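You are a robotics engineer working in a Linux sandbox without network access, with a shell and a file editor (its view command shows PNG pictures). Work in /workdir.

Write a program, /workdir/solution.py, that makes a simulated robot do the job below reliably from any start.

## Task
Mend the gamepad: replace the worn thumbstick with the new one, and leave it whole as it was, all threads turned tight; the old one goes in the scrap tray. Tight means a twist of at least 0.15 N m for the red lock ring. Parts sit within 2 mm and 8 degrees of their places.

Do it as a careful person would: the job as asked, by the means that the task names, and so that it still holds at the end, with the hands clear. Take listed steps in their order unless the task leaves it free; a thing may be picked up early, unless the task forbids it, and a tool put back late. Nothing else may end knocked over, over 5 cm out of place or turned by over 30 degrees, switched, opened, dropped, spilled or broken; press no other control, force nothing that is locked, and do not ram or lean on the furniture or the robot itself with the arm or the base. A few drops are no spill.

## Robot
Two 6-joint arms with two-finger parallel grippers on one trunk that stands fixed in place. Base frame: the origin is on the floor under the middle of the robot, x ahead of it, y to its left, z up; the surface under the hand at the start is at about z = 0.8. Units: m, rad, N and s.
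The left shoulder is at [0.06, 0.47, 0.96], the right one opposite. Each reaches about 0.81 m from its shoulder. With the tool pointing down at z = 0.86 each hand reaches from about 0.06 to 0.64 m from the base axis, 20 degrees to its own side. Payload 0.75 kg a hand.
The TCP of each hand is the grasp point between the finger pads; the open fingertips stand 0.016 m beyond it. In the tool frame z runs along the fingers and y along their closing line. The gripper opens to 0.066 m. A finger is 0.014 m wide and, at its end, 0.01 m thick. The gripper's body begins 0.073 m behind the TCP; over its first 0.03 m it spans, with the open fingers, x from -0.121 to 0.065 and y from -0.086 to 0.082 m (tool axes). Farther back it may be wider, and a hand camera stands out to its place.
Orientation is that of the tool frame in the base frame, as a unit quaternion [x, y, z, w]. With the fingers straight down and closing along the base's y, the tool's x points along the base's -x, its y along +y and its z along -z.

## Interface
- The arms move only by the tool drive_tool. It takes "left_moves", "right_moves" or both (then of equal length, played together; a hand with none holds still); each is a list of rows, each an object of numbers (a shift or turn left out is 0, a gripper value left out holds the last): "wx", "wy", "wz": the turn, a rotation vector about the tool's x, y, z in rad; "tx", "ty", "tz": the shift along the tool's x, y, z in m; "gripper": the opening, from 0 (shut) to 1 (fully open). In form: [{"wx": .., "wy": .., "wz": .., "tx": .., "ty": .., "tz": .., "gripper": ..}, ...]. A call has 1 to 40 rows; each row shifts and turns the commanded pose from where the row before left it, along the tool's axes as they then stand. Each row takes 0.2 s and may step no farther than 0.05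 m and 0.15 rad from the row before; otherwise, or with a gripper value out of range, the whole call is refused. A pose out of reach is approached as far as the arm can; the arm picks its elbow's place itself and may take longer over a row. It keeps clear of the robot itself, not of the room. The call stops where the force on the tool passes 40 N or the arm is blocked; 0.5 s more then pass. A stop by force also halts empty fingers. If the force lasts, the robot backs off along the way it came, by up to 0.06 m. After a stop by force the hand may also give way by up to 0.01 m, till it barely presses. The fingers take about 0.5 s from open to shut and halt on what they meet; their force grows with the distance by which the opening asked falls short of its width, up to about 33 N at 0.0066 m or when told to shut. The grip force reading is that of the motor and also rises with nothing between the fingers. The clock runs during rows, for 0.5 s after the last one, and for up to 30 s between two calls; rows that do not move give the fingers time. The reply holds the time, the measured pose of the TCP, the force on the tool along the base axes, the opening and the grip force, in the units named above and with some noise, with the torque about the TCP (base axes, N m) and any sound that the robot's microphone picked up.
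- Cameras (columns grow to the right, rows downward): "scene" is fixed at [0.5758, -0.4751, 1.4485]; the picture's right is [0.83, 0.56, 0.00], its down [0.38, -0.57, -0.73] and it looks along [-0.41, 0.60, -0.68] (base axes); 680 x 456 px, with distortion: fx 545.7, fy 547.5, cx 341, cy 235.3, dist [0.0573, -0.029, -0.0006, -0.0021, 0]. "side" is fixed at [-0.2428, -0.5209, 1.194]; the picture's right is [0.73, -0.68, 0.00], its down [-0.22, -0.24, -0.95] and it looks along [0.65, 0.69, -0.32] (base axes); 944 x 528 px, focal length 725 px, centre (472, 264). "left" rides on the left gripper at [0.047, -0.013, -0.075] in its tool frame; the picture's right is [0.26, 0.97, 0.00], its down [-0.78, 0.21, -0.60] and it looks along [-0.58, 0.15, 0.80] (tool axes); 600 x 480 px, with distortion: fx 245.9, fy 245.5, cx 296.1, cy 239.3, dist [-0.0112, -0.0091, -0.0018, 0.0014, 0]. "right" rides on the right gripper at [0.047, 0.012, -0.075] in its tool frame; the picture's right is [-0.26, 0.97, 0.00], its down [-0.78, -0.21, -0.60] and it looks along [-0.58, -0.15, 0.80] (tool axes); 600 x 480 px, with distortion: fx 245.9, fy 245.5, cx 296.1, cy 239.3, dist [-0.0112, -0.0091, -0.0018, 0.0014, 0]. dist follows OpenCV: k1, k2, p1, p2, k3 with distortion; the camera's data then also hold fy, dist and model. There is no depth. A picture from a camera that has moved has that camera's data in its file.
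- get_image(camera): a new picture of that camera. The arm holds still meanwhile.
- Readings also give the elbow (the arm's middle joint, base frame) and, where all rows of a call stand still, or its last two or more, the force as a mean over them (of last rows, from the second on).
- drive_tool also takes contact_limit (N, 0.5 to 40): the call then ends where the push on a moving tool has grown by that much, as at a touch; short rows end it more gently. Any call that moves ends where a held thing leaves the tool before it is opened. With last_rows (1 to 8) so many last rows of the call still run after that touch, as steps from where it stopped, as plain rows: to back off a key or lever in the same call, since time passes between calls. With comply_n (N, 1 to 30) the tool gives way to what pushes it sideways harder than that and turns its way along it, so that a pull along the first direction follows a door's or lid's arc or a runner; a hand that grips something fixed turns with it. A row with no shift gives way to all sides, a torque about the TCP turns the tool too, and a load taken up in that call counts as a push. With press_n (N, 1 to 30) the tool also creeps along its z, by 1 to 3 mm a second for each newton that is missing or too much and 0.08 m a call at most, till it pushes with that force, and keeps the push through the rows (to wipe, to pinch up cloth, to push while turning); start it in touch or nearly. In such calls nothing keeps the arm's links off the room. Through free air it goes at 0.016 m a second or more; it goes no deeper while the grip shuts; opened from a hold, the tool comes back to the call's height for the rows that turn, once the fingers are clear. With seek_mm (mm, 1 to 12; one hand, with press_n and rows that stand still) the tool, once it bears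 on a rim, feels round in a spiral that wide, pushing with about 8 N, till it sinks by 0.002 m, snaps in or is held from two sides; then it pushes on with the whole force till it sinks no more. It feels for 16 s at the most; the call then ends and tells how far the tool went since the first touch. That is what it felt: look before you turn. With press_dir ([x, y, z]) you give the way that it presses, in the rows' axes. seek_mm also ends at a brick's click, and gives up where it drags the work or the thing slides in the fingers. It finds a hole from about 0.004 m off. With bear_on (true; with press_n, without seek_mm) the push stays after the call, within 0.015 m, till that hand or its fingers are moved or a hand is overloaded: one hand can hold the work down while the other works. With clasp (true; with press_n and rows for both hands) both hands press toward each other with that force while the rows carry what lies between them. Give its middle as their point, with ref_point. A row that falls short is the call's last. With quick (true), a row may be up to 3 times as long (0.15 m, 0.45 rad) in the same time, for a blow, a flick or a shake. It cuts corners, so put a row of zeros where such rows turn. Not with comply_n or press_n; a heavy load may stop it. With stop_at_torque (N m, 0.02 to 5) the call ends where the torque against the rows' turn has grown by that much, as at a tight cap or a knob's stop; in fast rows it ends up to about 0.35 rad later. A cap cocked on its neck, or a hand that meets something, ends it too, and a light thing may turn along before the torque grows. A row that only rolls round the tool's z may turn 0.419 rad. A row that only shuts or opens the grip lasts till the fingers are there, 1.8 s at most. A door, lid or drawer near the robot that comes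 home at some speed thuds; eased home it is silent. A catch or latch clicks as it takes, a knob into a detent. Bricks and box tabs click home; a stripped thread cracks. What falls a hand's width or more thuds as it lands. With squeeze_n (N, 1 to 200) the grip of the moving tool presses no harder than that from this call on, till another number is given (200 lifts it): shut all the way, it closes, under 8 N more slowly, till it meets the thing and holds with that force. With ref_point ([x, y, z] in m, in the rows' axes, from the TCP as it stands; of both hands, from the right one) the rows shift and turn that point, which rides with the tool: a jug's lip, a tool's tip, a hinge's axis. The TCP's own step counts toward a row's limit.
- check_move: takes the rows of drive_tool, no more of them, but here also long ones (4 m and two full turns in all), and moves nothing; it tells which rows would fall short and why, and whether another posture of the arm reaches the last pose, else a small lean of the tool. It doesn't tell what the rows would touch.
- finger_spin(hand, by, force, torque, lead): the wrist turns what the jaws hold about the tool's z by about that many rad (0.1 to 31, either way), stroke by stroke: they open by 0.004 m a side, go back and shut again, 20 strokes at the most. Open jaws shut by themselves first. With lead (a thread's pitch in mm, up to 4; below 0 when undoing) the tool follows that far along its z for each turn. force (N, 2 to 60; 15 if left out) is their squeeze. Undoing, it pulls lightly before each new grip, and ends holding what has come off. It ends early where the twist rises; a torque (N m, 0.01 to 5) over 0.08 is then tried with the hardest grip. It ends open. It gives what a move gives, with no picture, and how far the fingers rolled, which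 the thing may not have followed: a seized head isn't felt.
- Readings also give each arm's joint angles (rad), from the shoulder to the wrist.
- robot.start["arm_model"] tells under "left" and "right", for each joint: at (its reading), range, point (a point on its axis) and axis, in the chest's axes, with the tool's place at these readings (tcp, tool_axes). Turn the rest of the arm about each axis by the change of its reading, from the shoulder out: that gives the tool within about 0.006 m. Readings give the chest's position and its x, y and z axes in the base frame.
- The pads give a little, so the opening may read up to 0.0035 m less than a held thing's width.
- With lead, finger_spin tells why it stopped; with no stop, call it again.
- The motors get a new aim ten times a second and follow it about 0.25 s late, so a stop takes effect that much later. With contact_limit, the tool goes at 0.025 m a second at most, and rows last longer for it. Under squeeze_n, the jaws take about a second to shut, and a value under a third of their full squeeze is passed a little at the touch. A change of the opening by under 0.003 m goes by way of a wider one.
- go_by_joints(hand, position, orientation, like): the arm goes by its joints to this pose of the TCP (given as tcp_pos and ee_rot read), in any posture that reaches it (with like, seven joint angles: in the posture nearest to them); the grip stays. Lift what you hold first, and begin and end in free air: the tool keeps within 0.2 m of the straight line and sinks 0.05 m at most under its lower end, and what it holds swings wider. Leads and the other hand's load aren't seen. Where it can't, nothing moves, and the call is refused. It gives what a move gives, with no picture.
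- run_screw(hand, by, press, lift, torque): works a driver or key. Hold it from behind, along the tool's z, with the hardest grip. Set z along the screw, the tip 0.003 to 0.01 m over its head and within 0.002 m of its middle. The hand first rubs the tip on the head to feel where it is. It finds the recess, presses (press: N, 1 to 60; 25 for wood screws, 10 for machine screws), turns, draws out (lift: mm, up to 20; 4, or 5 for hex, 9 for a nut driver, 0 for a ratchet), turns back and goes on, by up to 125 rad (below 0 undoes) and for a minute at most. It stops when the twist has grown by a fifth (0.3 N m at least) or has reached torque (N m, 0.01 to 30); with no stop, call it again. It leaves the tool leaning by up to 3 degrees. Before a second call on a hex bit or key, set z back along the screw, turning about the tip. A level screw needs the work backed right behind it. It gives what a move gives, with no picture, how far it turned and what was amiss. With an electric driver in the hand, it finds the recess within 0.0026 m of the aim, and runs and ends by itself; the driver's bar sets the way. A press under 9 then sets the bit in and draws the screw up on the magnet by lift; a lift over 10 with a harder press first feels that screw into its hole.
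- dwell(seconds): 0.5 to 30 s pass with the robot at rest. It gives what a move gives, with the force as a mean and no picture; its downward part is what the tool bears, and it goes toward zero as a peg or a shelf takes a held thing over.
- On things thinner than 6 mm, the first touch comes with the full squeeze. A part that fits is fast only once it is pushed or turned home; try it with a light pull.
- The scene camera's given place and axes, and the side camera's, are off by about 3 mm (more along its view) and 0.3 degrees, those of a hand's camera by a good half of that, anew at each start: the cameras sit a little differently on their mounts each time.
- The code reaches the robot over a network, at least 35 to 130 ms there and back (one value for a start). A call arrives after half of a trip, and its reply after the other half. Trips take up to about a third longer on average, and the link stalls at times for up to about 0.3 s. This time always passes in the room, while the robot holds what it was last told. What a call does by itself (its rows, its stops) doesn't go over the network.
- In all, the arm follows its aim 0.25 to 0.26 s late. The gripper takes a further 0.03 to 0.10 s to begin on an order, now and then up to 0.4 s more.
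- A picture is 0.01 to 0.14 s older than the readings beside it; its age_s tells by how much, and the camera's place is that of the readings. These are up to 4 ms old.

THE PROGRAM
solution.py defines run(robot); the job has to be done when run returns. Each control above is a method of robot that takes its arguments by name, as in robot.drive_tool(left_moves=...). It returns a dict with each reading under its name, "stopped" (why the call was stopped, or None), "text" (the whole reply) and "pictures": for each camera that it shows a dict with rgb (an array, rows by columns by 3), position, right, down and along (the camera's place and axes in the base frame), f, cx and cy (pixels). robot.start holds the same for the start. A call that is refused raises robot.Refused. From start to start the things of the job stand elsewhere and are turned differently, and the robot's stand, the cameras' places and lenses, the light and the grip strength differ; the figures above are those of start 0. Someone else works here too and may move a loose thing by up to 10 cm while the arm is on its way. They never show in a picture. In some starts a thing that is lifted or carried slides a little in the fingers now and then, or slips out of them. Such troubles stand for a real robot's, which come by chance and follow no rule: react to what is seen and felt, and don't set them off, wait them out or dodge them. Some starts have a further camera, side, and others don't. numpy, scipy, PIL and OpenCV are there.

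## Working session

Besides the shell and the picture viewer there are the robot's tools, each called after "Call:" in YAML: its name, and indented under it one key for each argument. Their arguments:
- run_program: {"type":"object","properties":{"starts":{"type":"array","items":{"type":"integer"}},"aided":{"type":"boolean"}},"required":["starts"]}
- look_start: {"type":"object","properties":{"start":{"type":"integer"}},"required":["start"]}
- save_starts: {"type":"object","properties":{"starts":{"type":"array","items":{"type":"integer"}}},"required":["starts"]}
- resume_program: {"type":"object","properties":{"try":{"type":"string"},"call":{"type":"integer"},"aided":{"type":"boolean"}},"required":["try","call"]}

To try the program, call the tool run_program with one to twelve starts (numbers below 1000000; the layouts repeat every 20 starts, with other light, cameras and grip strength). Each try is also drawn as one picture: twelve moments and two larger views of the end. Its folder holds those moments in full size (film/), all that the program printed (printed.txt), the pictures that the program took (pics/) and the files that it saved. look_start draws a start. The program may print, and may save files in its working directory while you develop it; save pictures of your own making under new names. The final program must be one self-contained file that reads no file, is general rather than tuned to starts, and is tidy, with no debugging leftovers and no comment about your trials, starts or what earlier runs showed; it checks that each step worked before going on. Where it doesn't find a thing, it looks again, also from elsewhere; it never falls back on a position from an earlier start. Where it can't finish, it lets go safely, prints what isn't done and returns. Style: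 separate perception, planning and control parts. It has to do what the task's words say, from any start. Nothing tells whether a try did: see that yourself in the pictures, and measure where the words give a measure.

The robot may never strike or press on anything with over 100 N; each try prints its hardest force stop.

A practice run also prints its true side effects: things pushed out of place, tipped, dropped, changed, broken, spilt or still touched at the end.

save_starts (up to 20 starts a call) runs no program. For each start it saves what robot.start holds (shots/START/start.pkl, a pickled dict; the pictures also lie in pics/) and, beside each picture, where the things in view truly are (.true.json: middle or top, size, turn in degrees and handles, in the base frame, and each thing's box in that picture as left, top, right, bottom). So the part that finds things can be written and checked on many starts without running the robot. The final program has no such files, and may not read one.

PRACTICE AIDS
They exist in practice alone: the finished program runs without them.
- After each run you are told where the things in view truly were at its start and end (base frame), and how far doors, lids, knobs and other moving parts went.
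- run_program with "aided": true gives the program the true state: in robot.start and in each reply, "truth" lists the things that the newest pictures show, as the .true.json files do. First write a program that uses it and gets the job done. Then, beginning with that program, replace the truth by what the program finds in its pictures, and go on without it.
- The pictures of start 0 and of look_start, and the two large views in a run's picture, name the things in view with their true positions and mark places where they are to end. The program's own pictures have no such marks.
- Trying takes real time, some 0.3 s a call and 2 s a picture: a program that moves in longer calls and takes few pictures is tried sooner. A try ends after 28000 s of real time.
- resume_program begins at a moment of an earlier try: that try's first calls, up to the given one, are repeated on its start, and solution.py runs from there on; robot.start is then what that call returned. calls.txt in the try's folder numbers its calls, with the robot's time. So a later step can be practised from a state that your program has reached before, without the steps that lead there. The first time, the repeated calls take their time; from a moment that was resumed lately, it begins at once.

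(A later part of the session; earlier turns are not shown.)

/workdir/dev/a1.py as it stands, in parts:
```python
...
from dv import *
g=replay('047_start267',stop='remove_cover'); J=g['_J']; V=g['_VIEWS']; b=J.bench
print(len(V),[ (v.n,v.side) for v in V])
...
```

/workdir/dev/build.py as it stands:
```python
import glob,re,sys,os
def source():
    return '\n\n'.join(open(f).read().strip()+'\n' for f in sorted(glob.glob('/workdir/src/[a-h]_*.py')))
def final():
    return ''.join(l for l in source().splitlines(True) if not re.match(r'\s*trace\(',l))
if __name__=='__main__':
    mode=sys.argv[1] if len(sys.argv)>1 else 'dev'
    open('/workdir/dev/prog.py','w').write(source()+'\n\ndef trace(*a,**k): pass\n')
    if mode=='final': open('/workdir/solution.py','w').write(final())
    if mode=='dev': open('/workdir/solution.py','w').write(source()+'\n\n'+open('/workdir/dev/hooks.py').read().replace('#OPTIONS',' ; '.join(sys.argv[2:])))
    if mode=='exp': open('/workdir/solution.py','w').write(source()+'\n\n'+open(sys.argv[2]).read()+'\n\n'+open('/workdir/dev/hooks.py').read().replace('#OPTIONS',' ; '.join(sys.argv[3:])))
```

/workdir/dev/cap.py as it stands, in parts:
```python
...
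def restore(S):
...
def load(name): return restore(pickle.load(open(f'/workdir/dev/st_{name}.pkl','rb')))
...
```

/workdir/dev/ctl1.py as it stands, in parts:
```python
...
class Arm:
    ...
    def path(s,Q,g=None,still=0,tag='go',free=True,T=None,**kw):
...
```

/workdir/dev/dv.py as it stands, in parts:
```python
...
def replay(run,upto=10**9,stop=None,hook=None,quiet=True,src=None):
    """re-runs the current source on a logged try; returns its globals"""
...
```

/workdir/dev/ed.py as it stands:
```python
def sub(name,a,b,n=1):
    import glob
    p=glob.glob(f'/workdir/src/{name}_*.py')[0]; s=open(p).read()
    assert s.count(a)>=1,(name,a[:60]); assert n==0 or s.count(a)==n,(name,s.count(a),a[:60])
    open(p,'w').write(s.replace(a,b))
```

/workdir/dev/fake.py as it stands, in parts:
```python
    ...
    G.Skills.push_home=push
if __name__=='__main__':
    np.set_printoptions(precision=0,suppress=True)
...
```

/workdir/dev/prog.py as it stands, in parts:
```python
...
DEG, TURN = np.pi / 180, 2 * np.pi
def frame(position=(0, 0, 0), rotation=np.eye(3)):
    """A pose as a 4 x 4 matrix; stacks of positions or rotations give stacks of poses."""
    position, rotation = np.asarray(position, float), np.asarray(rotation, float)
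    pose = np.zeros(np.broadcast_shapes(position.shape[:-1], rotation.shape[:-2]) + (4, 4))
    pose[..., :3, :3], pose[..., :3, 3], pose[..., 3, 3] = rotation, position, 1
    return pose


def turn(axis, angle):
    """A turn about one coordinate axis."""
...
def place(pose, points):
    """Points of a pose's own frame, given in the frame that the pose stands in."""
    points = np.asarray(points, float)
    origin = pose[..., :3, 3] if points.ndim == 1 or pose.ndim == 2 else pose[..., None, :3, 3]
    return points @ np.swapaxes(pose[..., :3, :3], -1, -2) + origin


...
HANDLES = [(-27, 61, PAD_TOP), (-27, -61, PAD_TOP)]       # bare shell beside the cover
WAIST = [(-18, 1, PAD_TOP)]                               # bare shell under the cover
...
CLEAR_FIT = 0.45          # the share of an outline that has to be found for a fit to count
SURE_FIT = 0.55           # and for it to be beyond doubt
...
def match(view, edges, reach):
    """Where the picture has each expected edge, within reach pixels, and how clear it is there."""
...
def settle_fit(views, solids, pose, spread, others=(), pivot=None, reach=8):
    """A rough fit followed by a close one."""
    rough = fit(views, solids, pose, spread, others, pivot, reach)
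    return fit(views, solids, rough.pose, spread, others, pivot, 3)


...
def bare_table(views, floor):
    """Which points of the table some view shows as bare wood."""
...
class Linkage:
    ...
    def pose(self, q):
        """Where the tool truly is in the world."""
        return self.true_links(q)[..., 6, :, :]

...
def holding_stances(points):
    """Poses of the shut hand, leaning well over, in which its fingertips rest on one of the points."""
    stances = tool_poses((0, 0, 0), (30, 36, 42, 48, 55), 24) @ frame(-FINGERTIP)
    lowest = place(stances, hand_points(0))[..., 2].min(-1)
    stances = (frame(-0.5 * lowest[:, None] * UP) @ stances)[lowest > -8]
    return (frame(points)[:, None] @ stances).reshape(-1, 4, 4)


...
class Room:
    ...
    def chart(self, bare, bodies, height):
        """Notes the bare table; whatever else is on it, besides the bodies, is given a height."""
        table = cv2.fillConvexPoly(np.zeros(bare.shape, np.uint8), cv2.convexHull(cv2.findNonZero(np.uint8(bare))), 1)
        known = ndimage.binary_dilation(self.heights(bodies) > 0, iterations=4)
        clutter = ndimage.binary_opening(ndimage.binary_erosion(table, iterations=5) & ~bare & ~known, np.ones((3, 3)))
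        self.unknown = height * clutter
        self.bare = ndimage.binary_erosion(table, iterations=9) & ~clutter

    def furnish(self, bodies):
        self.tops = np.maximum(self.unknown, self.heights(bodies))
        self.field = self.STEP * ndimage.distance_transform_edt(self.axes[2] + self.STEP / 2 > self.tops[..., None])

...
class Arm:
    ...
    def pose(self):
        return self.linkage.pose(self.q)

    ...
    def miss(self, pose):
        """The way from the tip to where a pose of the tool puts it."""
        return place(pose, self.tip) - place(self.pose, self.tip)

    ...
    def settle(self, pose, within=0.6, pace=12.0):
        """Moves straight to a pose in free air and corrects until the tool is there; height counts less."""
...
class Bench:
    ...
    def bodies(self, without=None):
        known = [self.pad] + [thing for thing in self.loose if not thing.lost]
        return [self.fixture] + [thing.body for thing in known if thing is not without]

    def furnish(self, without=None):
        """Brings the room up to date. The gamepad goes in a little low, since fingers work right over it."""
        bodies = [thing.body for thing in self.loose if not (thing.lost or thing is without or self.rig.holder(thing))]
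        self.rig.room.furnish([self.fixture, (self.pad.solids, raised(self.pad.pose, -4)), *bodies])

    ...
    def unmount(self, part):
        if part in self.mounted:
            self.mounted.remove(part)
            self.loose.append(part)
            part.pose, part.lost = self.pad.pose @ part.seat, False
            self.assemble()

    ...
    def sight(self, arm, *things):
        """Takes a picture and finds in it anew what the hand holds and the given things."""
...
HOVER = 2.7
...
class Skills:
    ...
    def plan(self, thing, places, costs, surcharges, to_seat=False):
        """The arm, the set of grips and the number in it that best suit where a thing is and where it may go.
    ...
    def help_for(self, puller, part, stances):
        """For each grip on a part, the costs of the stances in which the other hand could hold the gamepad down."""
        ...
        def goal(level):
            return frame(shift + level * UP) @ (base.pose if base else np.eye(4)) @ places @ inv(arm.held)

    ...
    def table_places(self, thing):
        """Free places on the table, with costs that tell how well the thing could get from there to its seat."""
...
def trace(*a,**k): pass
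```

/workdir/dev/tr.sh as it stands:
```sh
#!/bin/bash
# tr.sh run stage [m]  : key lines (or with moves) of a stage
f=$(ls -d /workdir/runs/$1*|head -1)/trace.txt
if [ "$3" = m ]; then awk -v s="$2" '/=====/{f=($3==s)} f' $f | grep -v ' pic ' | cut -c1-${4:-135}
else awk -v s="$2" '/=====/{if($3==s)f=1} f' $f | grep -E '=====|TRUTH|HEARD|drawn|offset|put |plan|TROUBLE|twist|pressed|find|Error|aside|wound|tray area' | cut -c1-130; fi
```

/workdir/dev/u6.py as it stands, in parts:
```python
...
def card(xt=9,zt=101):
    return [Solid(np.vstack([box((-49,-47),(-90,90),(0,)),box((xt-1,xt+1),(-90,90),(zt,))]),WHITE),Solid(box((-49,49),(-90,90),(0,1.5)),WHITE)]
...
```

View /workdir/pics/a1.png

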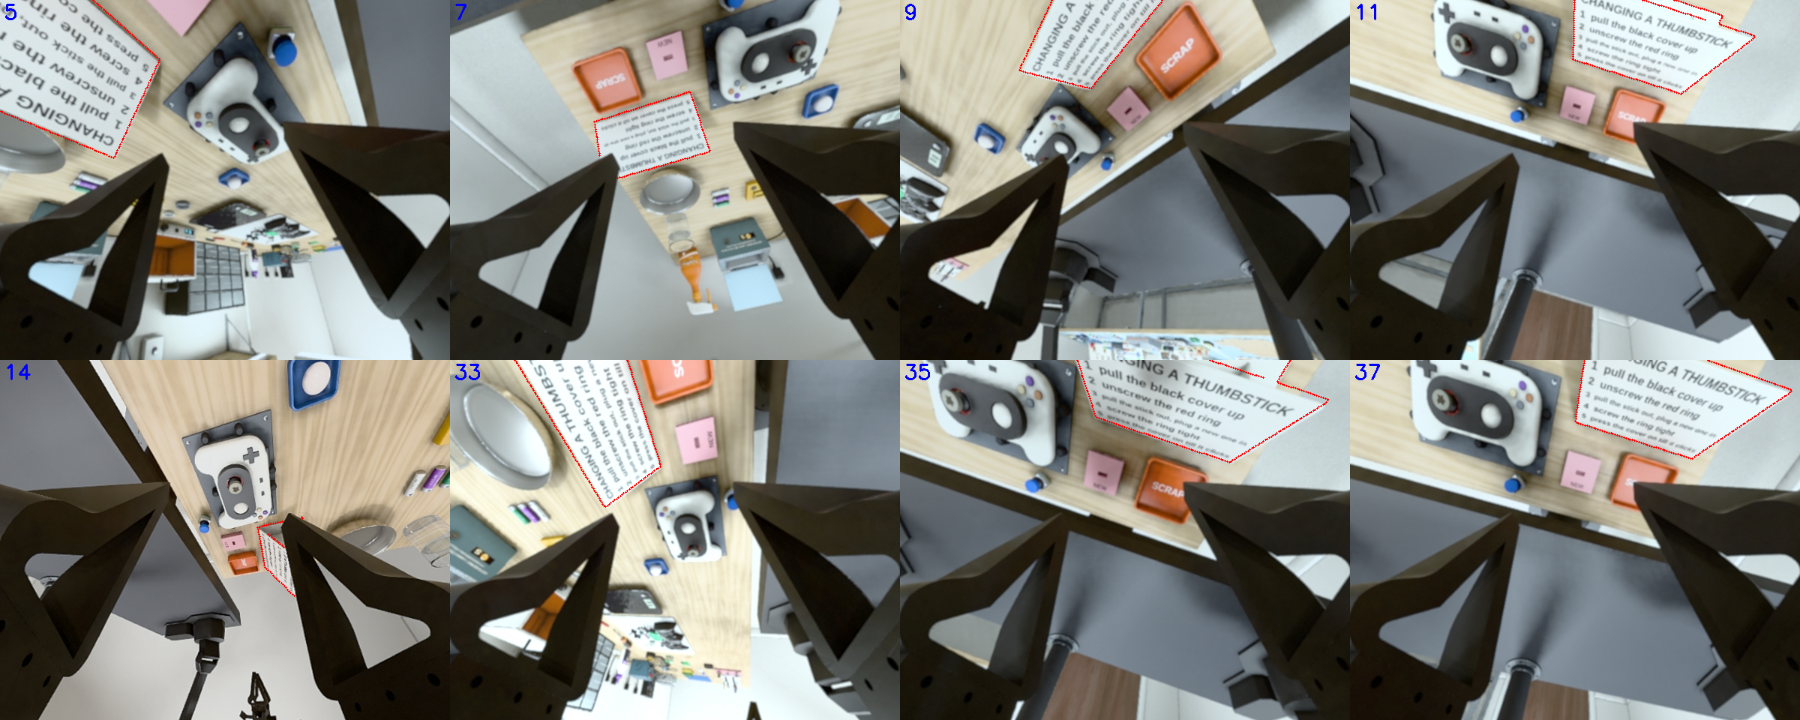

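View /workdir/pics/a1room.png

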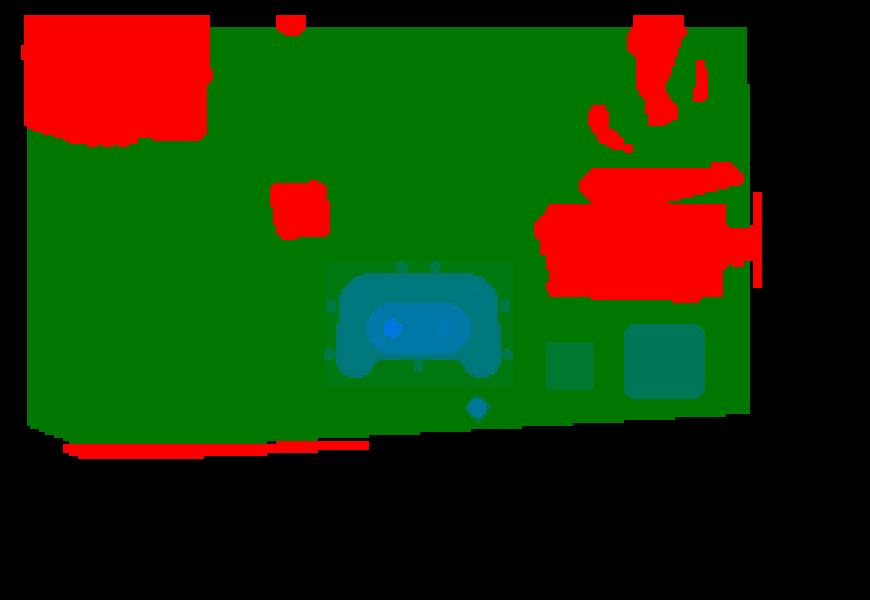

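```bash
cd /workdir; dev/tr.sh 047_start257 screw_ring_tight m | cut -c1-170 | sed -n 1,135p
```

```text
404 ===== screw_ring_tight
404 plan lock ring left 0.11 44.60 [  1.  147.9  18.9] h62.2 s177.4
405    l [  0.7 147.4  69.5] h-118 l2 err [-0.3 -0.5  3.6]  F [-1.3  2.5 -0.7] op66.2 
406   fit lock ring 0.75 156 [  0.5 148.5  -0.7] h-173.8 s3.0 [ 0.3  0.2 -0.6 -0.2 -0.9  3.8]
407    l [  1.  149.1  39.1] h-118 l3 err [-0.1  1.4 -1.1]  F [-0.4  0.5 -3.4] op66.2 
408   fit lock ring 0.83 174 [  0.6 148.6  -0.3] h179.5 s1.1 [-0.1 -0.1  0.4  1.6  1.2 -2.7]
409    l [  1.  148.9  39.3] h-118 l3 err [0. 0. 0.] push0 F [-0.2  0.8 -1.8] op57.0 
410    l [  1.6 147.   32.5] h-118 l1 err [ 0.9 -1.2  1.8]  F [-0.3 -0.9 -0.4] op57.0 
411    l [  0.5 148.2  30.4] h-117 l1 err [-0.2 -0.  -0.3]  F [-0.6  1.2 -2. ] op57.0 
412    l [  0.7 148.4  26.9] h-117 l1 err [-0.   0.1 -0.9] push0 F [-0.6  1.5  2.9] op57.0 
413    l [  0.8 148.1  23.5] h-117 l1 err [ 0.1 -0.  -0.9] push0 F [-1.8  2.2  2.6] op57.0 
414    l [  0.8 148.2  19.3] h-117 l2 err [-0.1  0.1 -1.7] push0 F [-0.4  1.5  3.2] op57.0 
415    l [  0.8 148.   19. ] h-117 l2 err [ 0.  -0.2 -0.3] push0 F [ 0.7  0.4 -0.5] op57.0 
416    l [  0.8 148.   19.1] h-117 l2 err [0. 0. 0.] push0 F [ 2.6 -2.8 -0.2] op44.1 
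416 TRUTH lock ring [ -1. 149.   4.] 179.00 0
417    l [  2.  145.7  41.5] h-118 l1 err [ 1.3 -2.3  2.4]  F [ 3.4 -4.7  0.8] op44.1 
418    l [  3.  143.6  64.7] h-118 l1 err [ 1.  -2.  -0.7]  F [ 5.7 -6.9 -1. ] op44.1 
419   fit lock ring 0.83 190 [  3.3 143.3  45.2] h-176.8 s5.7 [-0.3  0.8 -0.1  6.1  0.9  1. ]
420    l [-2.2 27.1 81.4] h-91 l7 err [-3.   1.5 -1.1]  F [-3.9  5.1 -1.7] op44.1 
421   fit lock ring 0.88 176 [-3.5 29.  62.7] h-149.7 s5.7 [ 0.2 -0.6  0.7 -5.5  0.5  0.8]
421   fit gamepad 0.90 445 [ 0.8 -0.8  0.2] h-0.8 s0.4 [ 0.6 -1.9  0.  -0.  -0.1 -0.8]
422    l [ 0.6 26.3 71.1] h-93 l2 err [-1.1  1.9 -0.6]  F [-4.5  6.8 -0.8] op44.1 
423    l [ 1.8 25.2 70.9] h-92 l2 err [ 0.2  0.6 -0.2]  F [ 1.5 -2.4 -0.3] op44.1 
424    l [ 1.7 25.1 71. ] h-93 l2 err [0.2 0.5 0.1]  F [-3.   4.6 -1.1] op44.1 
425   fit lock ring 0.83 179 [ 1.5 25.3 52. ] h-150.8 s1.0 [-0.1  0.1 -0.1 -0.9 -0.9  0.2]
425   fit gamepad 0.88 484 [ 1.  -1.1  0.1] h-0.7 s0.3 [ 0.1 -0.2 -0.2 -0.1  0.1  0.1]
425 aside [-0.1 -0.7  0. ] -2.18
426    l [ 2.1 24.3 72.3] h-93 l1 err [ 0.5 -0.1  1.3]  F [-0.1  2.  -0.4] op44.1 
427   fit lock ring 0.77 179 [ 1.9 24.5 53.2] h-151.3 s0.5 [ 0.  -0.  -0.1  0.2  0.4 -0.5]
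427   fit gamepad 0.89 487 [ 0.9 -1.   0.1] h-0.7 s0.3 [-0.   0.1  0.1  0.1  0.   0. ]
427 aside [-0.4 -0.1  0. ] -3.23
427 TRUTH lock ring [ 1. 25. 58.] 204.00 1
428    l [ 2.4 24.4 68.5] h-93 l2 err [ 0.5 -0.3 -1.3] push0 F [-1.4  2.3  3.1] op44.1 
429    l [ 2.1 24.1 68.2] h-93 l2 err [-0.2 -0.5  1.1] push0 F [-5.4  6.9  5.2] op44.1 
430    l [ 2.  23.3 67.2] h-93 l2 err [ 0.2 -1.4  1.5] push-1 F [-4.5  5.1  6. ] op44.1 
431    l [ 1.7 23.2 66.9] h-93 l2 err [-0.3 -0.1 -0.3] push0 F [-2.3  4.7 -0.9] op44.1 
432    l [ 1.  25.1 60.4] h-93 l2 err [-0.6  0.5 -4. ] push0 F [-4.1  6.1  0.7] op44.1 
433    l [ 2.  26.  53.8] h-93 l3 err [ 0.4  1.5 -4.1] push0 F [-5.3  7.4  2.5] op44.1 
434    l [ 1.8 26.3 54. ] h-93 l3 err [-0.2  0.3  0.2] push0 F [-4.8  8.5 -2.3] op44.0 
435    l [ 1.  26.  53.1] h-92 l1 err [-0.5  1.7 -4.8]  F [-1.7  2.  -3.1] op44.0 
436    l [ 0.7 25.6 53.9] h-92 l1 err [-0.9  1.3 -4. ]  F [-0.9 -0.4 -3.8] op44.0 
437    l [ 1.1 25.2 54.2] h-92 l1 err [-0.5  0.8 -3.7]  F [ 0.6  1.  -3.6] op44.0 
438    l [ 1.2 25.5 54.5] h-92 l1 err [-0.4  1.2 -3.4]  F [-1.1  0.8 -4.4] op44.0 
439    l [ 1.5 25.  54.6] h-92 l1 err [-0.1  0.6 -3.2]  F [ 1.  -0.6 -3.4] op44.0 
440    l [ 1.5 24.9 56.6] h-92 l1 err [-0.1  0.6 -1.2]  F [ 3.4 -6.2 -3. ] op44.0 
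441    l [ 1.9 24.6 58.7] h-92 l1 err [0.3 0.3 0.8]  F [-3.4  4.7 -1.9] op44.0 
442   fit lock ring 0.74 143 [ 1.8 24.4 39.3] h-149.4 s2.7 [ 0.2  0.3 -0.3 -2.4  1.2  1.5]
442   fit gamepad 0.87 547 [2.2 0.1 4.7] h-0.6 s2.6 [ 1.2  1.1  4.6  2.3 -0.8  0.1]
442 aside [-0.2  0.8  0. ] 2.39
443    l [ 1.2 23.8 61.8] h-94 l1 err [-0.7 -0.8 -2. ]  F [ 3.4 -6.  -2.7] op44.0 
444    l [ 1.  25.4 61.9] h-94 l0 err [-0.9  0.7 -1.8]  F [ 2.9 -4.5 -2.3] op44.0 
445    l [ 1.5 24.9 63. ] h-94 l0 err [-0.3  0.3 -0.7]  F [-0.7  0.8 -2.9] op44.0 
446   fit lock ring 0.70 147 [ 1.8 24.5 43.6] h-149.7 s2.7 [ 0.   0.  -0.1 -0.  -0.1  1.1]
446   fit gamepad 0.87 541 [2.1 0.3 9.1] h-2.0 s3.2 [ 0.1  0.4  4.3 -0.  -1.  -1.3]
446 aside [-0.2  0.9  0. ] 2.44
447    l [ 2.1 24.7 67.5] h-96 l1 err [ 0.5 -0.1 -0.7]  F [ 3.1 -5.6 -1.6] op44.0 
448   fit lock ring 0.74 145 [ 2.6 24.3 48.1] h-151.9 s3.6 [-0.1 -0.   0.  -0.4  0.5  0.2]
448   fit gamepad 0.89 533 [ 2.4  0.2 13.5] h-4.5 s3.9 [ 0.4  0.1  4.4  0.1 -0.9 -2.5]
448 aside [-0.2  0.8  0. ] 2.43
449    l [ 1.9 26.5 72.3] h-99 l2 err [-0.4  1.7 -0.3]  F [-1.1  2.9 -3. ] op44.0 
450    l [ 2.6 25.8 72.3] h-99 l2 err [0.4 0.9 0. ]  F [-0.9  0.6 -1.4] op44.0 
451    l [ 2.4 25.5 72.3] h-99 l2 err [0.2 0.6 0. ]  F [-0.4  2.6 -1.9] op44.0 
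452    l [ 2.5 25.4 72.3] h-99 l2 err [ 0.3  0.5 -0. ]  F [-0.9  1.6 -1.6] op44.0 
453    l [ 2.6 25.1 72.4] h-99 l2 err [0.4 0.3 0.1]  F [-2.1  2.5 -2.3] op44.0 
454   fit lock ring 0.75 148 [ 3.4 24.6 53. ] h-154.7 s4.2 [-0.   0.  -0.   0.   0.4  0. ]
454   fit gamepad 0.87 530 [ 2.4  0.4 18.4] h-7.3 s4.6 [ 0.3  0.5  4.9 -0.2 -1.  -2.8]
454 aside [-0.2  0.8  0. ] 2.47
455    l [ 3.4 24.8 76.2] h-102 l2 err [ 0.6 -0.3 -1.3]  F [ 2.8 -4.5 -2.2] op44.0 
456    l [ 3.  26.2 76.3] h-102 l2 err [ 0.1  1.  -1.2]  F [ 1.5 -1.9 -3.6] op44.0 
457    l [ 3.  23.9 76.5] h-102 l3 err [ 0.2 -1.2 -1. ]  F [ 4.3 -6.2 -1.4] op44.0 
458    l [ 2.6 25.2 76.3] h-102 l2 err [-0.1 -0.1 -0.2]  F [-1.8  1.9 -3.7] op44.0 
459    l [ 3.  24.7 77.7] h-102 l3 err [ 0.2 -0.4  0.2]  F [ 2.8 -3.8 -1.6] op44.0 
460   fit lock ring 0.76 142 [ 4.  24.1 58.2] h-157.8 s5.2 [-0.1 -0.  -0.1 -0.3  0.4 -0.4]
460   fit gamepad 0.86 528 [ 2.4  0.1 23.7] h-10.0 s5.3 [ 0.3 -0.   5.3  0.1 -0.8 -2.7]
460 aside [-0.1  0.8  0. ] 2.55
460 TRUTH lock ring [ 3. 24. 63.] 195.00 5
461    l [ 3.  24.7 77.7] h-102 l3 err [0. 0. 0.] push0 F [ 1.2 -1.4 -2.4] op44.0 
462    l [ 2.8 25.  72.5] h-102 l2 err [-0.3 -0.1 -4.3] push0 F [-3.2  5.7 -1.6] op44.0 
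463    l [ 2.9 24.8 72.3] h-102 l2 err [ 0.1 -0.2 -0.2] push0 F [ 0.1 -0.9 -2.2] op44.0 
464   fit lock ring 0.76 76 [ 3.9 24.7 53.2] h-158.4 s5.6 [-0.2 -0.3  0.4 -1.2  0.  -0.6]
464   fit gamepad 0.87 528 [ 2.   0.6 18.1] h-10.1 s5.3 [-0.8  0.1 -5.6  0.4  0.3 -0. ]
464 put lock ring height 2.35 [ 0.1  0.1 -2.3]
464 TRUTH lock ring [ 3. 25. 58.] 195.00 5
465    l [ 2.9 24.8 72.3] h-102 l2 err [0. 0. 0.] push0 F [-2.3  3.5 -3.1] op44.0 
466    l [ 3.1 24.7 72.3] h-102 l2 err [0. 0. 0.] push0 F [ 1.6 -3.6  0.7] op57.1 
467    l [  2.7  23.8 103.2] h-102 l2 err [-0.4 -0.9  2.9]  F [-3.8  5.9 -2. ] op57.1 
468   fit gamepad 0.88 510 [ 2.6 -3.   6.9] h-8.0 s9.3 [  0.4  -4.1 -11.   -3.   -5.1   2.2]
468   fit lock ring 0.86 127 [ 0.7 23.1 39.4] h-157.8 s8.8 [ 0.4  0.2 -0.8 -0.   0.5 -1.7]
468 offset 0.51 1.56 0.03
468 TRUTH lock ring [ 0. 24. 45.] 197.00 9
469    l [  2.9  23.5 103.6] h-102 l3 err [0. 0. 0.] push0 F [-4.8  6.9 -1.3] op52.2 
470    l [-1.3 22.2 95.5] h-50 l10 err [ 0.6 -1.6  3.3]  F [ 0.2 -0.4 -0.8] op52.2 
471   fit gamepad 0.91 432 [ 2.7 -2.7  6.7] h-7.9 s9.8 [ 0.1  0.2 -0.2  0.3 -0.5  0.1]
472    l [-2.3 23.  78. ] h-50 l10 err [ 0.1 -0.8 -1. ]  F [-0.6  0.2 -2.3] op52.2 
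473   fit gamepad 0.91 400 [ 3.  -2.7  6.5] h-7.8 s10.1 [ 0.3  0.1 -0.3  0.3 -0.3  0.1]
474    l [-2.4 23.7 69. ] h-50 l10 err [0.  0.  0.2]  F [-0.1 -0.5 -1.9] op52.2 
475    l [-2.  22.8 65.7] h-50 l10 err [ 0.4 -0.9 -0.8] push0 F [-1.   3.5  1.9] op52.2 
476    l [-2.1 24.  62.9] h-50 l10 err [ 0.3  0.3 -0.3] push0 F [-1.3  1.   2.3] op52.2 
477    l [-2.8 24.6 58.3] h-50 l10 err [-0.4  1.  -2.1] push0 F [-2.8  5.8  1.4] op52.2 
478    l [-2.2 23.1 55.8] h-50 l10 err [ 0.1 -0.4 -1. ] push0 F [-1.2  2.5  3. ] op52.2 
479    l [-2.3 23.2 55.7] h-50 l10 err [-0.1  0.1 -0.1] push0 F [-0.2  2.1 -0.9] op52.2 
480    l [-1.8 22.8 55.8] h-50 l10 err [0. 0. 0.] push0 F [ 1.7 -4.9 -0.6] op43.9 
480 TRUTH lock ring [ 0. 23. 45.] 197.00 9
481    l [-1.4 22.8 55.1] h-145 l10 err [ 2.8 -0.8  3.7] push-3 F [ 1.2 -1.3 10.3] op43.9 
481 wound 0.27
481 TRUTH lock ring [ 0. 23. 44.] 103.00 9
482    l [-1.6 22.8 55.3] h-145 l10 err [-0.3 -0.   0.2] push0 F [-2.9  6.6 -0.9] op43.9 
483    l [-1.7 23.2 55.1] h-145 l9 err [0. 0. 0.] push0 F [-2.3  5.9 -0.5] op52.0 
484    l [-2.2 23.1 55.1] h-145 l9 err [-0.6  0.  -0.9] push0 F [ 2.1 -4.1 -4.6] op52.0 
485    l [-0.1 21.3 60.3] h-145 l10 err [ 1.3 -1.2  2.9] push1 F [ 2.7 -5.9 -2.9] op52.0 
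486    l [-0.2 20.9 60.6] h-145 l10 err [-0.1 -0.4  0.3] push0 F [-0.1  1.5 -1.5] op52.0 
487    l [ 0.4 20.4 61.4] h-50 l10 err [ 0.4 -0.8  0.7]  F [ 2.4 -5.5  0.4] op52.0 
488   fit gamepad 0.88 397 [ 3.  -3.3  6.5] h-8.5 s10.1 [ 0.  -0.6  0.  -0.1  0.  -0.8]
488   fit lock ring 0.88 157 [ 1.5 22.7 39.4] h108.7 s8.7 [ 0.5  0.4  0.6  2.3 -0.   1.2]
488 offset 0.57 1.59 0.03
488 TRUTH lock ring [ 0. 23. 44.] 103.00 9
489    l [-2.6 21.1 59.1] h-51 l10 err [-0.4 -2.   2.1]  F [-0.5 -1.3 -2. ] op52.0 
490    l [-1.8 23.7 56.5] h-51 l10 err [ 0.2  0.7 -0.4]  F [ 0.1  2.  -0.7] op52.0 
491    l [-1.8 23.5 56.5] h-51 l10 err [0. 0. 0.] push0 F [-0.9  2.1  0.2] op44.0 
491 TRUTH lock ring [ 0. 23. 44.] 102.00 9
492    l [-0.6 23.3 56.1] h-145 l10 err [ 3.6 -1.1  4. ] push-3 F [ 1.1 -2.4  9.4] op44.0 
492 wound 0.53
492 TRUTH lock ring [ 0. 23. 44.] 7.00 9
493    l [-0.9 23.1 56.2] h-145 l10 err [-0.3 -0.2  0. ] push0 F [-0.9  1.8  0.5] op44.0 
494    l [-0.3 22.2 56.1] h-145 l10 err [0. 0. 0.] push0 F [ 4.  -7.4 -0.6] op51.9 
495    l [-0.3 22.2 56.1] h-145 l10 err [0. 0. 0.] push0 F [ 0.5 -0.1 -1.3] op51.9 
496    l [-0.1 22.6 56.5] h-51 l10 err [-0.1  0.   0.4]  F [-2.4  4.4 -0.3] op51.9 
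497   fit gamepad 0.84 390 [ 2.7 -3.4  6.5] h-9.0 s10.1 [-0.2 -0.1  0.1 -0.1 -0.  -0.5]
497   fit lock ring 0.84 159 [ 1.4 22.6 39.1] h8.0 s8.7 [-0.   0.1  0.3 -1.9  1.  -4.5]
497 offset 0.54 1.35 0.03
497 TRUTH lock ring [ 0. 23. 44.] 7.00 9
498    l [-2.  21.9 56.6] h-52 l10 err [ 0.2 -1.2  0.1]  F [ 3.  -7.7 -0.7] op51.9 
499    l [-2.1 22.3 56.8] h-51 l10 err [ 0.1 -0.8  0.1]  F [ 2.  -1.9 -1.6] op51.9 
500    l [-2.7 23.8 56.9] h-51 l10 err [-0.5  0.8  0.1]  F [ 1.2 -3.6 -0.5] op51.9 
501    l [-2.6 23.5 57.1] h-51 l10 err [-0.4  0.5  0.2]  F [ 0.2  0.2 -0.5] op51.9 
```

```bash
cd /workdir/dev; cat ed.py; python - <<'E'
from ed import sub
sub('c','''def likeness(image, colour):''','''def second_tries(found, views, solids, pose, shifts, *how):
    """Starts a fit that has failed again from shifted poses; only a sure one takes its place."""
    for shift in shifts:
        if found.quality < CLEAR_FIT:
            other = settle_fit(views, solids, frame(shift) @ pose, *how)
            found = other if other.quality > SURE_FIT else found
    return found


def likeness(image, colour):''')
sub('c','''    spread = (4, 4, 3, 0.15, 0.15, 0.3) if len(cue.levels) > 1 else (6, 6, 0.3, 0.002, 0.002, 0.3)
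''','''    flat = len(cue.levels) == 1
    spread = (6, 6, 0.3, 0.002, 0.002, 0.3) if flat else (4, 4, 3, 0.15, 0.15, 0.3)
''')
sub('c','''            pivot = frame(place(pose, thing.middle))
            found = settle_fit(showing, thing.solids, pose, spread, others, pivot, 4 + cue.radius / 5)
''','''            how = spread, others, frame(place(pose, thing.middle)), 4 + cue.radius / 5
            found = settle_fit(showing, thing.solids, pose, *how)
            if flat and found.quality > 0.2:
                shifts = cue.radius / 3 * np.vstack([pose[:3, :2].T, -pose[:3, :2].T])
                found = second_tries(found, showing, thing.solids, pose, shifts, *how)
''')
sub('c','''    for shift in 6 * np.vstack([np.eye(3), -np.eye(3)]):
        if found.quality < CLEAR_FIT:
            other = settle_fit([view], thing.solids, frame(shift) @ thing.pose, spread, others, pivot, 12)
            found = other if other.quality > SURE_FIT else found
''','''    shifts = 6 * np.vstack([np.eye(3), -np.eye(3)])
    found = second_tries(found, [view], thing.solids, thing.pose, shifts, spread, others, pivot, 12)
''')
sub('g','''        """Hovers over a gate, looking and correcting until the held thing would pass it."""
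        for _ in range(5):
            arm.settle(frame(HOVER * arm.arc) @ goal(gate), within, pace=6)
            self.bench.sight(arm, *watched)
''','''        """Hovers over a gate, looking and correcting until the held thing would pass it.

        A part that lifts the gamepad has caught there already, so it is not raised any further.
        """
        pad_at_rest = self.pad.pose
        for _ in range(5):
            arm.settle(frame(HOVER * arm.arc) @ goal(gate), within, pace=6)
            self.bench.sight(arm, *watched)
            if (self.pad.pose - pad_at_rest)[Z, 3] > 3:
                trace("note", "PAD LIFTED")
                self.pad.pose = pad_at_rest
                break
''')
sub('g','''                if gate < height + 3:
''','''                if gate < height + 3 and -arm.miss(goal(0))[Z] > descent.arrived:
''')
E
python build.py lib; cd ..; cat > dev/a2.py <<'E'
import sys; sys.path.insert(0,'/workdir/dev')
from dv import *
g=replay('047_start267',stop='remove_cover'); print('\n'.join(l for l in g['out'].splitlines() if 'find' in l or 'DIFF' in l))
E
OMP_NUM_THREADS=1 python dev/a2.py
```

```text
def sub(name,a,b,n=1):
    import glob
    p=glob.glob(f'/workdir/src/{name}_*.py')[0]; s=open(p).read()
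    assert s.count(a)>=1,(name,a[:60]); assert n==0 or s.count(a)==n,(name,s.count(a),a[:60])
    open(p,'w').write(s.replace(a,b))
20 find repair card 0.64 0.56 [  76.6 -215.7    0.3] h0.2 s0.1 232
20 find repair card 0.56 0.18 [  45.2 -178.4   -0. ] h53.3 s0.0 246
20 find repair card 0.42 0.12 [ 229.3 -194.4   -0. ] h-146.7 s0.0 258
20 find repair card 0.50 0.11 [11.8 53.3  0. ] h175.1 s0.1 655
20 find repair card 0.48 0.05 [45.2 54.7  0. ] h27.3 s0.0 734
20 find repair card 0.48 0.09 [31.  24.5 -0.2] h-93.5 s0.0 675
20 find repair card 0.44 0.09 [33.3 62.2 -0. ] h87.7 s0.0 765
20 find repair card 0.41 0.07 [13.5 54.7 -0. ] h139.4 s0.0 739
20 find repair card 0.43 0.09 [37.8 27.5 -0.1] h-78.2 s0.0 587
20 find repair card 0.48 0.09 [53.5 53.1 -0.2] h6.7 s0.0 746
20 find repair card 0.44 0.09 [217.3 241.8  -0. ] h-76.0 s0.0 223
20 find scrap tray 0.70 0.66 [ -33.3 -246.    -0.1] h0.1 s0.0 302
20 find new thumbstick 0.66 0.73 [-79.2 -59.   -1.7] h49.6 s0.7 265
20 find block 0.53 0.79 [ -37.9 -151.5    0.2] h0.0 s0.0 291
```

```bash
cd /workdir; python - <<'E'
import glob,re,collections,numpy as np
rows=collections.defaultdict(list)
for f in sorted(glob.glob('runs/04[0-7]_start*/trace.txt')):
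    L=[]
    for l in open(f):
        m=re.match(r'(\d+) find (repair card|scrap tray|block) (\S+) (\S+) \[(.*?)\] h(\S+) s\S+ (\d+)',l)
        if m: L.append((m.group(2),float(m.group(3)),float(m.group(4)),np.array(m.group(5).split(),float),int(m.group(7)),int(m.group(1))))
    for name in ('repair card','scrap tray','block'):
        c=[x for x in L if x[0]==name and x[5]<60]
        if not c: continue
        best=max(c,key=lambda x:x[2])
        rows[name].append((best[2],[ (x[1],x[2],x[4]) for x in c if np.linalg.norm(x[3]-best[3])>12 and x[2]>0.25],f.split('/')[1]))
for name,r in rows.items():
    print(name,len(r),'lowest true',sorted((x[0],x[2]) for x in r)[:6])
    print('  false',sorted((y[1],y[0],y[2],x[2]) for x in r for y in x[1])[::-1][:8])
E
```

```text
repair card 48 lowest true [(0.37, '047_start267'), (0.46, '042_start214'), (0.55, '044_start220'), (0.59, '044_start223'), (0.6, '042_start212'), (0.61, '045_start240')]
  false [(0.48, 0.41, 174, '044_start229'), (0.48, 0.41, 174, '044_start229'), (0.44, 0.4, 290, '042_start207'), (0.42, 0.42, 82, '044_start223'), (0.41, 0.6, 66, '044_start231'), (0.38, 0.48, 655, '045_start240'), (0.36, 0.47, 87, '044_start231'), (0.35, 0.4, 54, '044_start223')]
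scrap tray 48 lowest true [(0.6, '044_start228'), (0.62, '044_start222'), (0.62, '044_start230'), (0.63, '042_start208'), (0.63, '042_start217'), (0.63, '045_start243')]
  false []
block 48 lowest true [(0.61, '047_start256'), (0.62, '045_start236'), (0.65, '042_start208'), (0.65, '045_start237'), (0.67, '042_start216'), (0.67, '047_start257')]
  false [(0.46, 0.49, 55, '045_start232'), (0.32, 0.72, 122, '047_start256'), (0.28, 0.53, 87, '042_start208'), (0.26, 0.53, 63, '042_start208')]
```

```bash
cd /workdir; cat > dev/a3.py <<'E'
import sys,os; sys.path.insert(0,'/workdir/dev')
from dv import *
from multiprocessing import Pool
def one(run):
    t=time.time()
    try: g=replay(run,stop='remove_cover')
    except BaseException as e: return run+' ERR '+repr(e)
    b=g['_J'].bench
    L=[l.split(' ',1)[1] for l in g['out'].splitlines() if 'find repair' in l and float(l.split()[5])>0.3]
    return f"{run} n{g['_L'].n} lost={[t.name for t in b.loose if t.lost]} {'DIFF' if 'DIFFERS' in g['out'] else ''} {time.time()-t:.0f}s | "+' | '.join(x[17:] for x in L[:3])
if __name__=='__main__':
    runs=sorted(os.path.basename(os.path.dirname(f)) for f in glob.glob('/workdir/runs/04[2-7]*/log.pkl'))
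    if len(sys.argv)>1: runs=[r for r in runs if any(a in r for a in sys.argv[1:])]
    with Pool(2) as p:
        for r in p.imap(one,runs): print(r,flush=True)
E
OMP_NUM_THREADS=1 timeout 570 python dev/a3.py 042_start214 044_start220 044_start223 042_start212 045_start240 044_start229 042_start207 044_start231 047_start267 | cut -c1-260
```

```text
042_start207 n20 lost=[]  19s | 0.53 0.65 [  71.5 -216.5   -0. ] h0.1 s0.2 513 | 0.40 0.44 [300.4 -73.2   0.1] h2.2 s0.0 290
042_start212 n20 lost=[]  18s | 0.57 0.60 [  96.2 -219.5   -0.2] h-0.3 s0.1 586
042_start214 n20 lost=[]  22s | 0.48 0.46 [  90.5 -187.3   -0.6] h-0.6 s0.4 787 | 0.47 0.69 [  88.4 -206.2    1. ] h-0.6 s0.6 843
044_start220 n20 lost=[]  17s | 0.55 0.55 [  78.3 -212.6   -0.3] h-6.8 s0.3 729
044_start223 n20 lost=[]  17s | 0.59 0.59 [  84.1 -208.3    0.7] h-1.6 s0.1 662 | 0.42 0.42 [205.5 109.6  -0. ] h92.2 s0.0 82 | 0.40 0.35 [341.7  61.3   0. ] h-94.2 s0.0 54
044_start229 n37 lost=[]  31s | 0.41 0.48 [302.2 -66.4   0. ] h2.0 s0.0 174 | 0.41 0.48 [302.2 -66.4   0. ] h2.0 s0.0 174 | 0.63 0.74 [  80.1 -204.5    0.2] h4.8 s0.1 576
044_start231 n37 lost=[]  26s | 0.68 0.69 [  86.5 -213.3   -0.1] h6.1 s0.0 91 | 0.54 0.69 [  86.4 -213.3   -0.1] h6.1 s0.0 91 | 0.49 0.31 [  48.6 -237.8   -0. ] h-108.3 s0.0 82
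045_start240 n20 lost=[]  16s | 0.56 0.61 [  80.9 -211.1    0.4] h-6.3 s0.2 669 | 0.48 0.61 [  80.9 -211.1    0.4] h-6.3 s0.2 669
047_start267 n20 lost=[]  17s | 0.64 0.56 [  76.6 -215.7    0.3] h0.2 s0.1 232
```

```bash
cd /workdir/dev; python - <<'E'
from ed import sub
sub('c','''def second_tries(found, views, solids, pose, shifts, *how):
    """Starts a fit that has failed again from shifted poses; only a sure one takes its place."""
    for shift in shifts:
        if found.quality < CLEAR_FIT:
            other = settle_fit(views, solids, frame(shift) @ pose, *how)
            found = other if other.quality > SURE_FIT else found
    return found
''','''def shifted_fit(views, solids, pose, shifts, *how):
    """The first sure fit, if there is any, that starts from a pose shifted either way by one of the shifts."""
    fits = (settle_fit(views, solids, frame(shift) @ pose, *how) for shift in (*shifts, *-shifts))
    return next((found for found in fits if found.quality > SURE_FIT), None)
''')
sub('c','''            if flat and found.quality > 0.2:
                shifts = cue.radius / 3 * np.vstack([pose[:3, :2].T, -pose[:3, :2].T])
                found = second_tries(found, showing, thing.solids, pose, shifts, *how)
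''','''            if flat and 0.2 < found.quality <= SURE_FIT:
                found = shifted_fit(showing, thing.solids, pose, cue.radius / 3 * pose[:3, :2].T, *how) or found
''')
sub('c','''    shifts = 6 * np.vstack([np.eye(3), -np.eye(3)])
    found = second_tries(found, [view], thing.solids, thing.pose, shifts, spread, others, pivot, 12)
''','''    if found.quality < CLEAR_FIT:
        found = shifted_fit([view], thing.solids, thing.pose, 6 * np.eye(3), spread, others, pivot, 12) or found
''')
E
python build.py lib; cd ..; cat > dev/a4.py <<'E'
import sys,os; sys.path.insert(0,'/workdir/dev')
from dv import *
import build
run=sys.argv[1]
g=replay(run,stop='remove_cover'); J=g['_J']; b=J.bench; room=J.rig.room; V=g['_VIEWS']
from types import SimpleNamespace as NS
G=NS(**g)
bare=G.bare_table(V,room.floor)
b.card.lost=True
room.chart(bare,b.bodies(),room.SHORT)
clutter=room.unknown>0
broad=ndimage.binary_dilation(ndimage.binary_opening(clutter,np.ones((22,22))),iterations=4)&clutter
H=J.hands
b.unmount(b.cover)
for name,unk in (('all tall',126.*clutter),('broad tall',np.where(broad,126.,42.*clutter)),('broad 102',np.where(broad,102.,42.*clutter))):
  for leeway in (0,4):
    room.unknown=unk; J.rig.leeway=leeway; b.furnish()
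    places,costs=H.table_places(b.cover); b.furnish()
    stances=G.holding_stances(G.HANDLES)
    helps={arm:H.help_for(arm,b.cover,stances) for arm in J.rig.arms}
    print(name,leeway,len(places),{a.side:t.min(1) for a,t in helps.items()})
    try: H.plan(b.cover,places,costs,{arm:t.min(1) for arm,t in helps.items()}); print(' ok')
    except Exception as e: print(' ',e)
E
OMP_NUM_THREADS=1 python dev/a4.py 047_start267 2>&1 | cut -c1-200
```

```text
all tall 0 1184 {'left': array([inf, inf]), 'right': array([inf, inf])}
  no hand can take the cover to its place
all tall 4 1184 {'left': array([inf, inf]), 'right': array([inf, inf])}
  no hand can take the cover to its place
broad tall 0 1184 {'left': array([inf, inf]), 'right': array([inf, inf])}
  no hand can take the cover to its place
broad tall 4 1184 {'left': array([inf, inf]), 'right': array([inf, inf])}
  no hand can take the cover to its place
broad 102 0 1184 {'left': array([inf, inf]), 'right': array([inf, inf])}
  no hand can take the cover to its place
broad 102 4 1184 {'left': array([inf, inf]), 'right': array([inf, inf])}
  no hand can take the cover to its place
```

```bash
cd /workdir; cat dev/fake3.py; ls dev/states | head -30; cat dev/capall.py
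```

```text
"""dry run of the whole job from the states after the first look round"""
import sys,io,contextlib; sys.path.insert(0,'/workdir/dev')
from cap import *
import prog,fake
np.set_printoptions(precision=0,suppress=True)
STAGES=('remove_cover','remove_ring','scrap_worn_stick','plug_in_new_stick','screw_ring_tight','press_cover_on')
def state(name): return restore(pickle.load(open(f'/workdir/dev/states/{name}.pkl','rb')))[0]
def go(J,stages=STAGES,edits={}):
    log=[]
    def tr(kind,*a):
        if kind=='note' and a[0]=='plan': log.append(f'{a[1].split()[0][:5]}:{a[2][0]}{a[3]:.1f}/{lean_of(a[5])*57.3:.0f}'+('R' if a[4]==RIM_WIDTH else ''))
        if kind=='note' and a[0]=='TROUBLE': log.append(f'[{a[1]}]')
    prog.trace=tr
    if not hasattr(prog,'patched'): prog.patched=[]; fake.patch(prog,J,prog.patched)
    for s in stages:
        if s in edits: edits[s](J)
        with contextlib.redirect_stdout(io.StringIO()): ok=J.attempt(getattr(J,s))
        log+=[' '.join(l.split()) for l in {l.split(" in ")[-1]:l for l in prog.patched}.values() if 'bad True' in l or int(l.split()[2])<-4 or int(l.split()[4])<-1]; prog.patched.clear()
        if not ok: log.append('FAIL'); break
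    return log
if __name__=='__main__':
    names=sorted(os.path.basename(f)[:-4] for f in glob.glob('/workdir/dev/states/*.pkl')) if (os:=__import__('os')) else 0
    for n in names[int(sys.argv[1])::2]:
        t=time.time(); print(n,' '.join(go(state(n))),round(time.time()-t),flush=True)
143.pkl
144.pkl
145.pkl
147.pkl
151.pkl
154.pkl
155.pkl
156.pkl
159.pkl
162.pkl
169.pkl
170.pkl
200.pkl
201.pkl
202.pkl
203.pkl
204.pkl
205.pkl
206.pkl
207.pkl
208.pkl
209.pkl
210.pkl
211.pkl
import sys,os; sys.path.insert(0,'/workdir/dev')
from cap import *
import build,re
os.makedirs('/workdir/dev/states',exist_ok=True)
runs=sorted(os.path.basename(os.path.dirname(f)) for f in glob.glob('/workdir/runs/04*/log.pkl'))
for r in runs[int(sys.argv[1])::2]:
    out=f'/workdir/dev/states/{r[9:]}.pkl'
    if os.path.exists(out): continue
    S=capture(r,stop='remove_cover'); S['views']=[]
    pickle.dump(S,open(out,'wb')); print(r,[k for k,(p,l) in S['things'].items() if l and k not in S['mounted']])
```

```bash
cd /workdir; cat > dev/a5.py <<'E'
import sys,os; sys.path.insert(0,'/workdir/dev')
from cap import *
names=sorted(os.path.basename(f)[:-4] for f in glob.glob('/workdir/dev/states/*.pkl'))
for n in names[int(sys.argv[1])::2]:
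    J=restore(pickle.load(open(f'/workdir/dev/states/{n}.pkl','rb')))[0]; b=J.bench; H=J.hands
    out=[]
    for part,pts in ((b.cover,HANDLES),(b.worn,WAIST+HANDLES[:1])):
        if part is b.worn: b.unmount(b.ring); b.loose.remove(b.ring); b.loose.remove(b.cover)
        b.unmount(part); b.furnish(); st=holding_stances(pts)
        for arm in J.rig.arms:
            t=H.help_for(arm,part,st); row=t.min(1).argmin()
            out.append(f'{part.name[:4]} {arm.side[0]} {t.min():.1f} n{np.isfinite(t[row]).sum()}')
    print(n,int(n)%20,-J.rig.left.linkage.base[:2,3].round(),b.card.pose[:2,3].round(),' | '.join(out),flush=True)
E
(OMP_NUM_THREADS=1 python dev/a5.py 0 > /tmp/o0 &  OMP_NUM_THREADS=1 python dev/a5.py 1 >/tmp/o1; wait); sort -k2 -n /tmp/o0 /tmp/o1
```

```text
200 0 [357.  98.] [  77. -212.] cove l 1.5 n14 | cove r inf n0 | worn l 2.9 n27 | worn r 1.4 n248
201 1 [312.  91.] [  89. -204.] cove l 1.7 n5 | cove r inf n0 | worn l 3.3 n4 | worn r 1.6 n162
162 2 [310. 106.] [  81. -210.] cove l 1.6 n5 | cove r inf n0 | worn l 3.2 n4 | worn r 1.5 n188
202 2 [312.  96.] [  81. -210.] cove l 1.6 n5 | cove r inf n0 | worn l 3.3 n4 | worn r 1.5 n185
143 3 [416. 203.] [  86. -207.] cove l 2.5 n3 | cove r inf n0 | worn l 4.2 n11 | worn r inf n0
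203 3 [413. 194.] [  83. -209.] cove l 2.5 n2 | cove r inf n0 | worn l 4.0 n13 | worn r inf n0
144 4 [414.  43.] [  88. -205.] cove l 1.6 n11 | cove r inf n0 | worn l 3.4 n66 | worn r 1.4 n278
204 4 [412.  42.] [  88. -205.] cove l 1.6 n11 | cove r inf n0 | worn l 3.4 n65 | worn r 1.4 n276
145 5 [314.  54.] [  87. -210.] cove l 2.7 n4 | cove r 2.5 n6 | worn l 2.6 n23 | worn r 1.4 n180
205 5 [314.  46.] [  87. -210.] cove l 2.7 n4 | cove r 2.5 n6 | worn l 2.6 n28 | worn r 1.4 n182
206 6 [366.  -1.] [  88. -204.] cove l 2.3 n10 | cove r 2.3 n7 | worn l 3.6 n4 | worn r 1.5 n207
147 7 [304. 144.] [  71. -216.] cove l 1.6 n3 | cove r inf n0 | worn l 3.5 n52 | worn r 1.4 n197
207 7 [318. 145.] [  72. -216.] cove l 1.6 n3 | cove r inf n0 | worn l 3.5 n55 | worn r 1.4 n198
208 8 [313.  44.] [  89. -205.] cove l 3.0 n3 | cove r 2.6 n4 | worn l 2.6 n28 | worn r 1.4 n144
169 9 [367.  97.] [  82. -204.] cove l 1.6 n9 | cove r inf n0 | worn l 2.9 n23 | worn r 1.6 n135
209 9 [359.  98.] [  80. -204.] cove l 1.6 n5 | cove r inf n0 | worn l 2.9 n25 | worn r 1.6 n146
170 10 [313.  99.] [  92. -207.] cove l 1.6 n5 | cove r inf n0 | worn l 3.3 n5 | worn r 1.4 n202
210 10 [313.  92.] [  92. -207.] cove l 1.6 n5 | cove r inf n0 | worn l 3.3 n4 | worn r 1.4 n203
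151 11 [410.  91.] [  86. -211.] cove l 1.5 n13 | cove r inf n0 | worn l 3.0 n10 | worn r 1.4 n286
211 11 [411.  96.] [  87. -214.] cove l 1.5 n13 | cove r inf n0 | worn l 3.0 n9 | worn r 1.4 n286
154 14 [357. 191.] [  87. -206.] cove l 1.5 n6 | cove r inf n0 | worn l 3.6 n43 | worn r inf n0
155 15 [309.  96.] [  88. -220.] cove l 1.6 n8 | cove r inf n0 | worn l 3.3 n2 | worn r 1.4 n158
156 16 [409. 142.] [  86. -209.] cove l 1.5 n13 | cove r inf n0 | worn l 3.5 n27 | worn r 1.4 n265
159 19 [314.  98.] [  89. -222.] cove l 2.1 n7 | cove r inf n0 | worn l 3.3 n2 | worn r 1.4 n194
```

```bash
cd /workdir; cat > dev/a6.py <<'E'
import sys,os; sys.path.insert(0,'/workdir/dev')
from cap import *
rng=np.random.default_rng(int(sys.argv[1]))
names=['203','208','207','205','201','210','143','147'][int(sys.argv[1])::2]
for n in names:
    J=restore(pickle.load(open(f'/workdir/dev/states/{n}.pkl','rb')))[0]; b=J.bench; H=J.hands
    b.unmount(b.cover); st=holding_stances(HANDLES); base={a:a.linkage.base.copy() for a in J.rig.arms}; card=b.card.pose.copy()
    out=[]
    for k in range(8):
        d=frame([*rng.uniform(-20,20,2),0])@turn(Z,rng.uniform(-6,6)*DEG)
        for a in J.rig.arms: a.linkage.base=d@base[a]
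        b.card.pose=card@frame([*rng.uniform(-8,8,2),0])@turn(Z,rng.uniform(-5,5)*DEG); b.furnish()
        r=[]
        for lee in (0,4):
            J.rig.leeway=lee
            r.append(sum(np.isfinite(H.help_for(arm,b.cover,st)).sum() for arm in J.rig.arms))
            if r[0]>0: break
        out.append('/'.join(map(str,r)))
    print(n,int(n)%20,' '.join(out),flush=True)
E
(OMP_NUM_THREADS=1 timeout 560 python dev/a6.py 0 > /tmp/o0 &  OMP_NUM_THREADS=1 timeout 560 python dev/a6.py 1 >/tmp/o1; wait); sort -k2 -n /tmp/o0 /tmp/o1
```

```text
201 1 5 6 5 3 3 6 5 4
143 3 2 1 4 4 3 4 1 3
203 3 1 3 4 2 4 1 4 2
205 5 14 4 4 16 8 10 3 10
147 7 4 4 2 2 3 5 4 3
207 7 3 4 3 3 2 2 4 6
208 8 10 5 10 1 4 2 11 7
210 10 5 4 5 5 4 5 3 5
```

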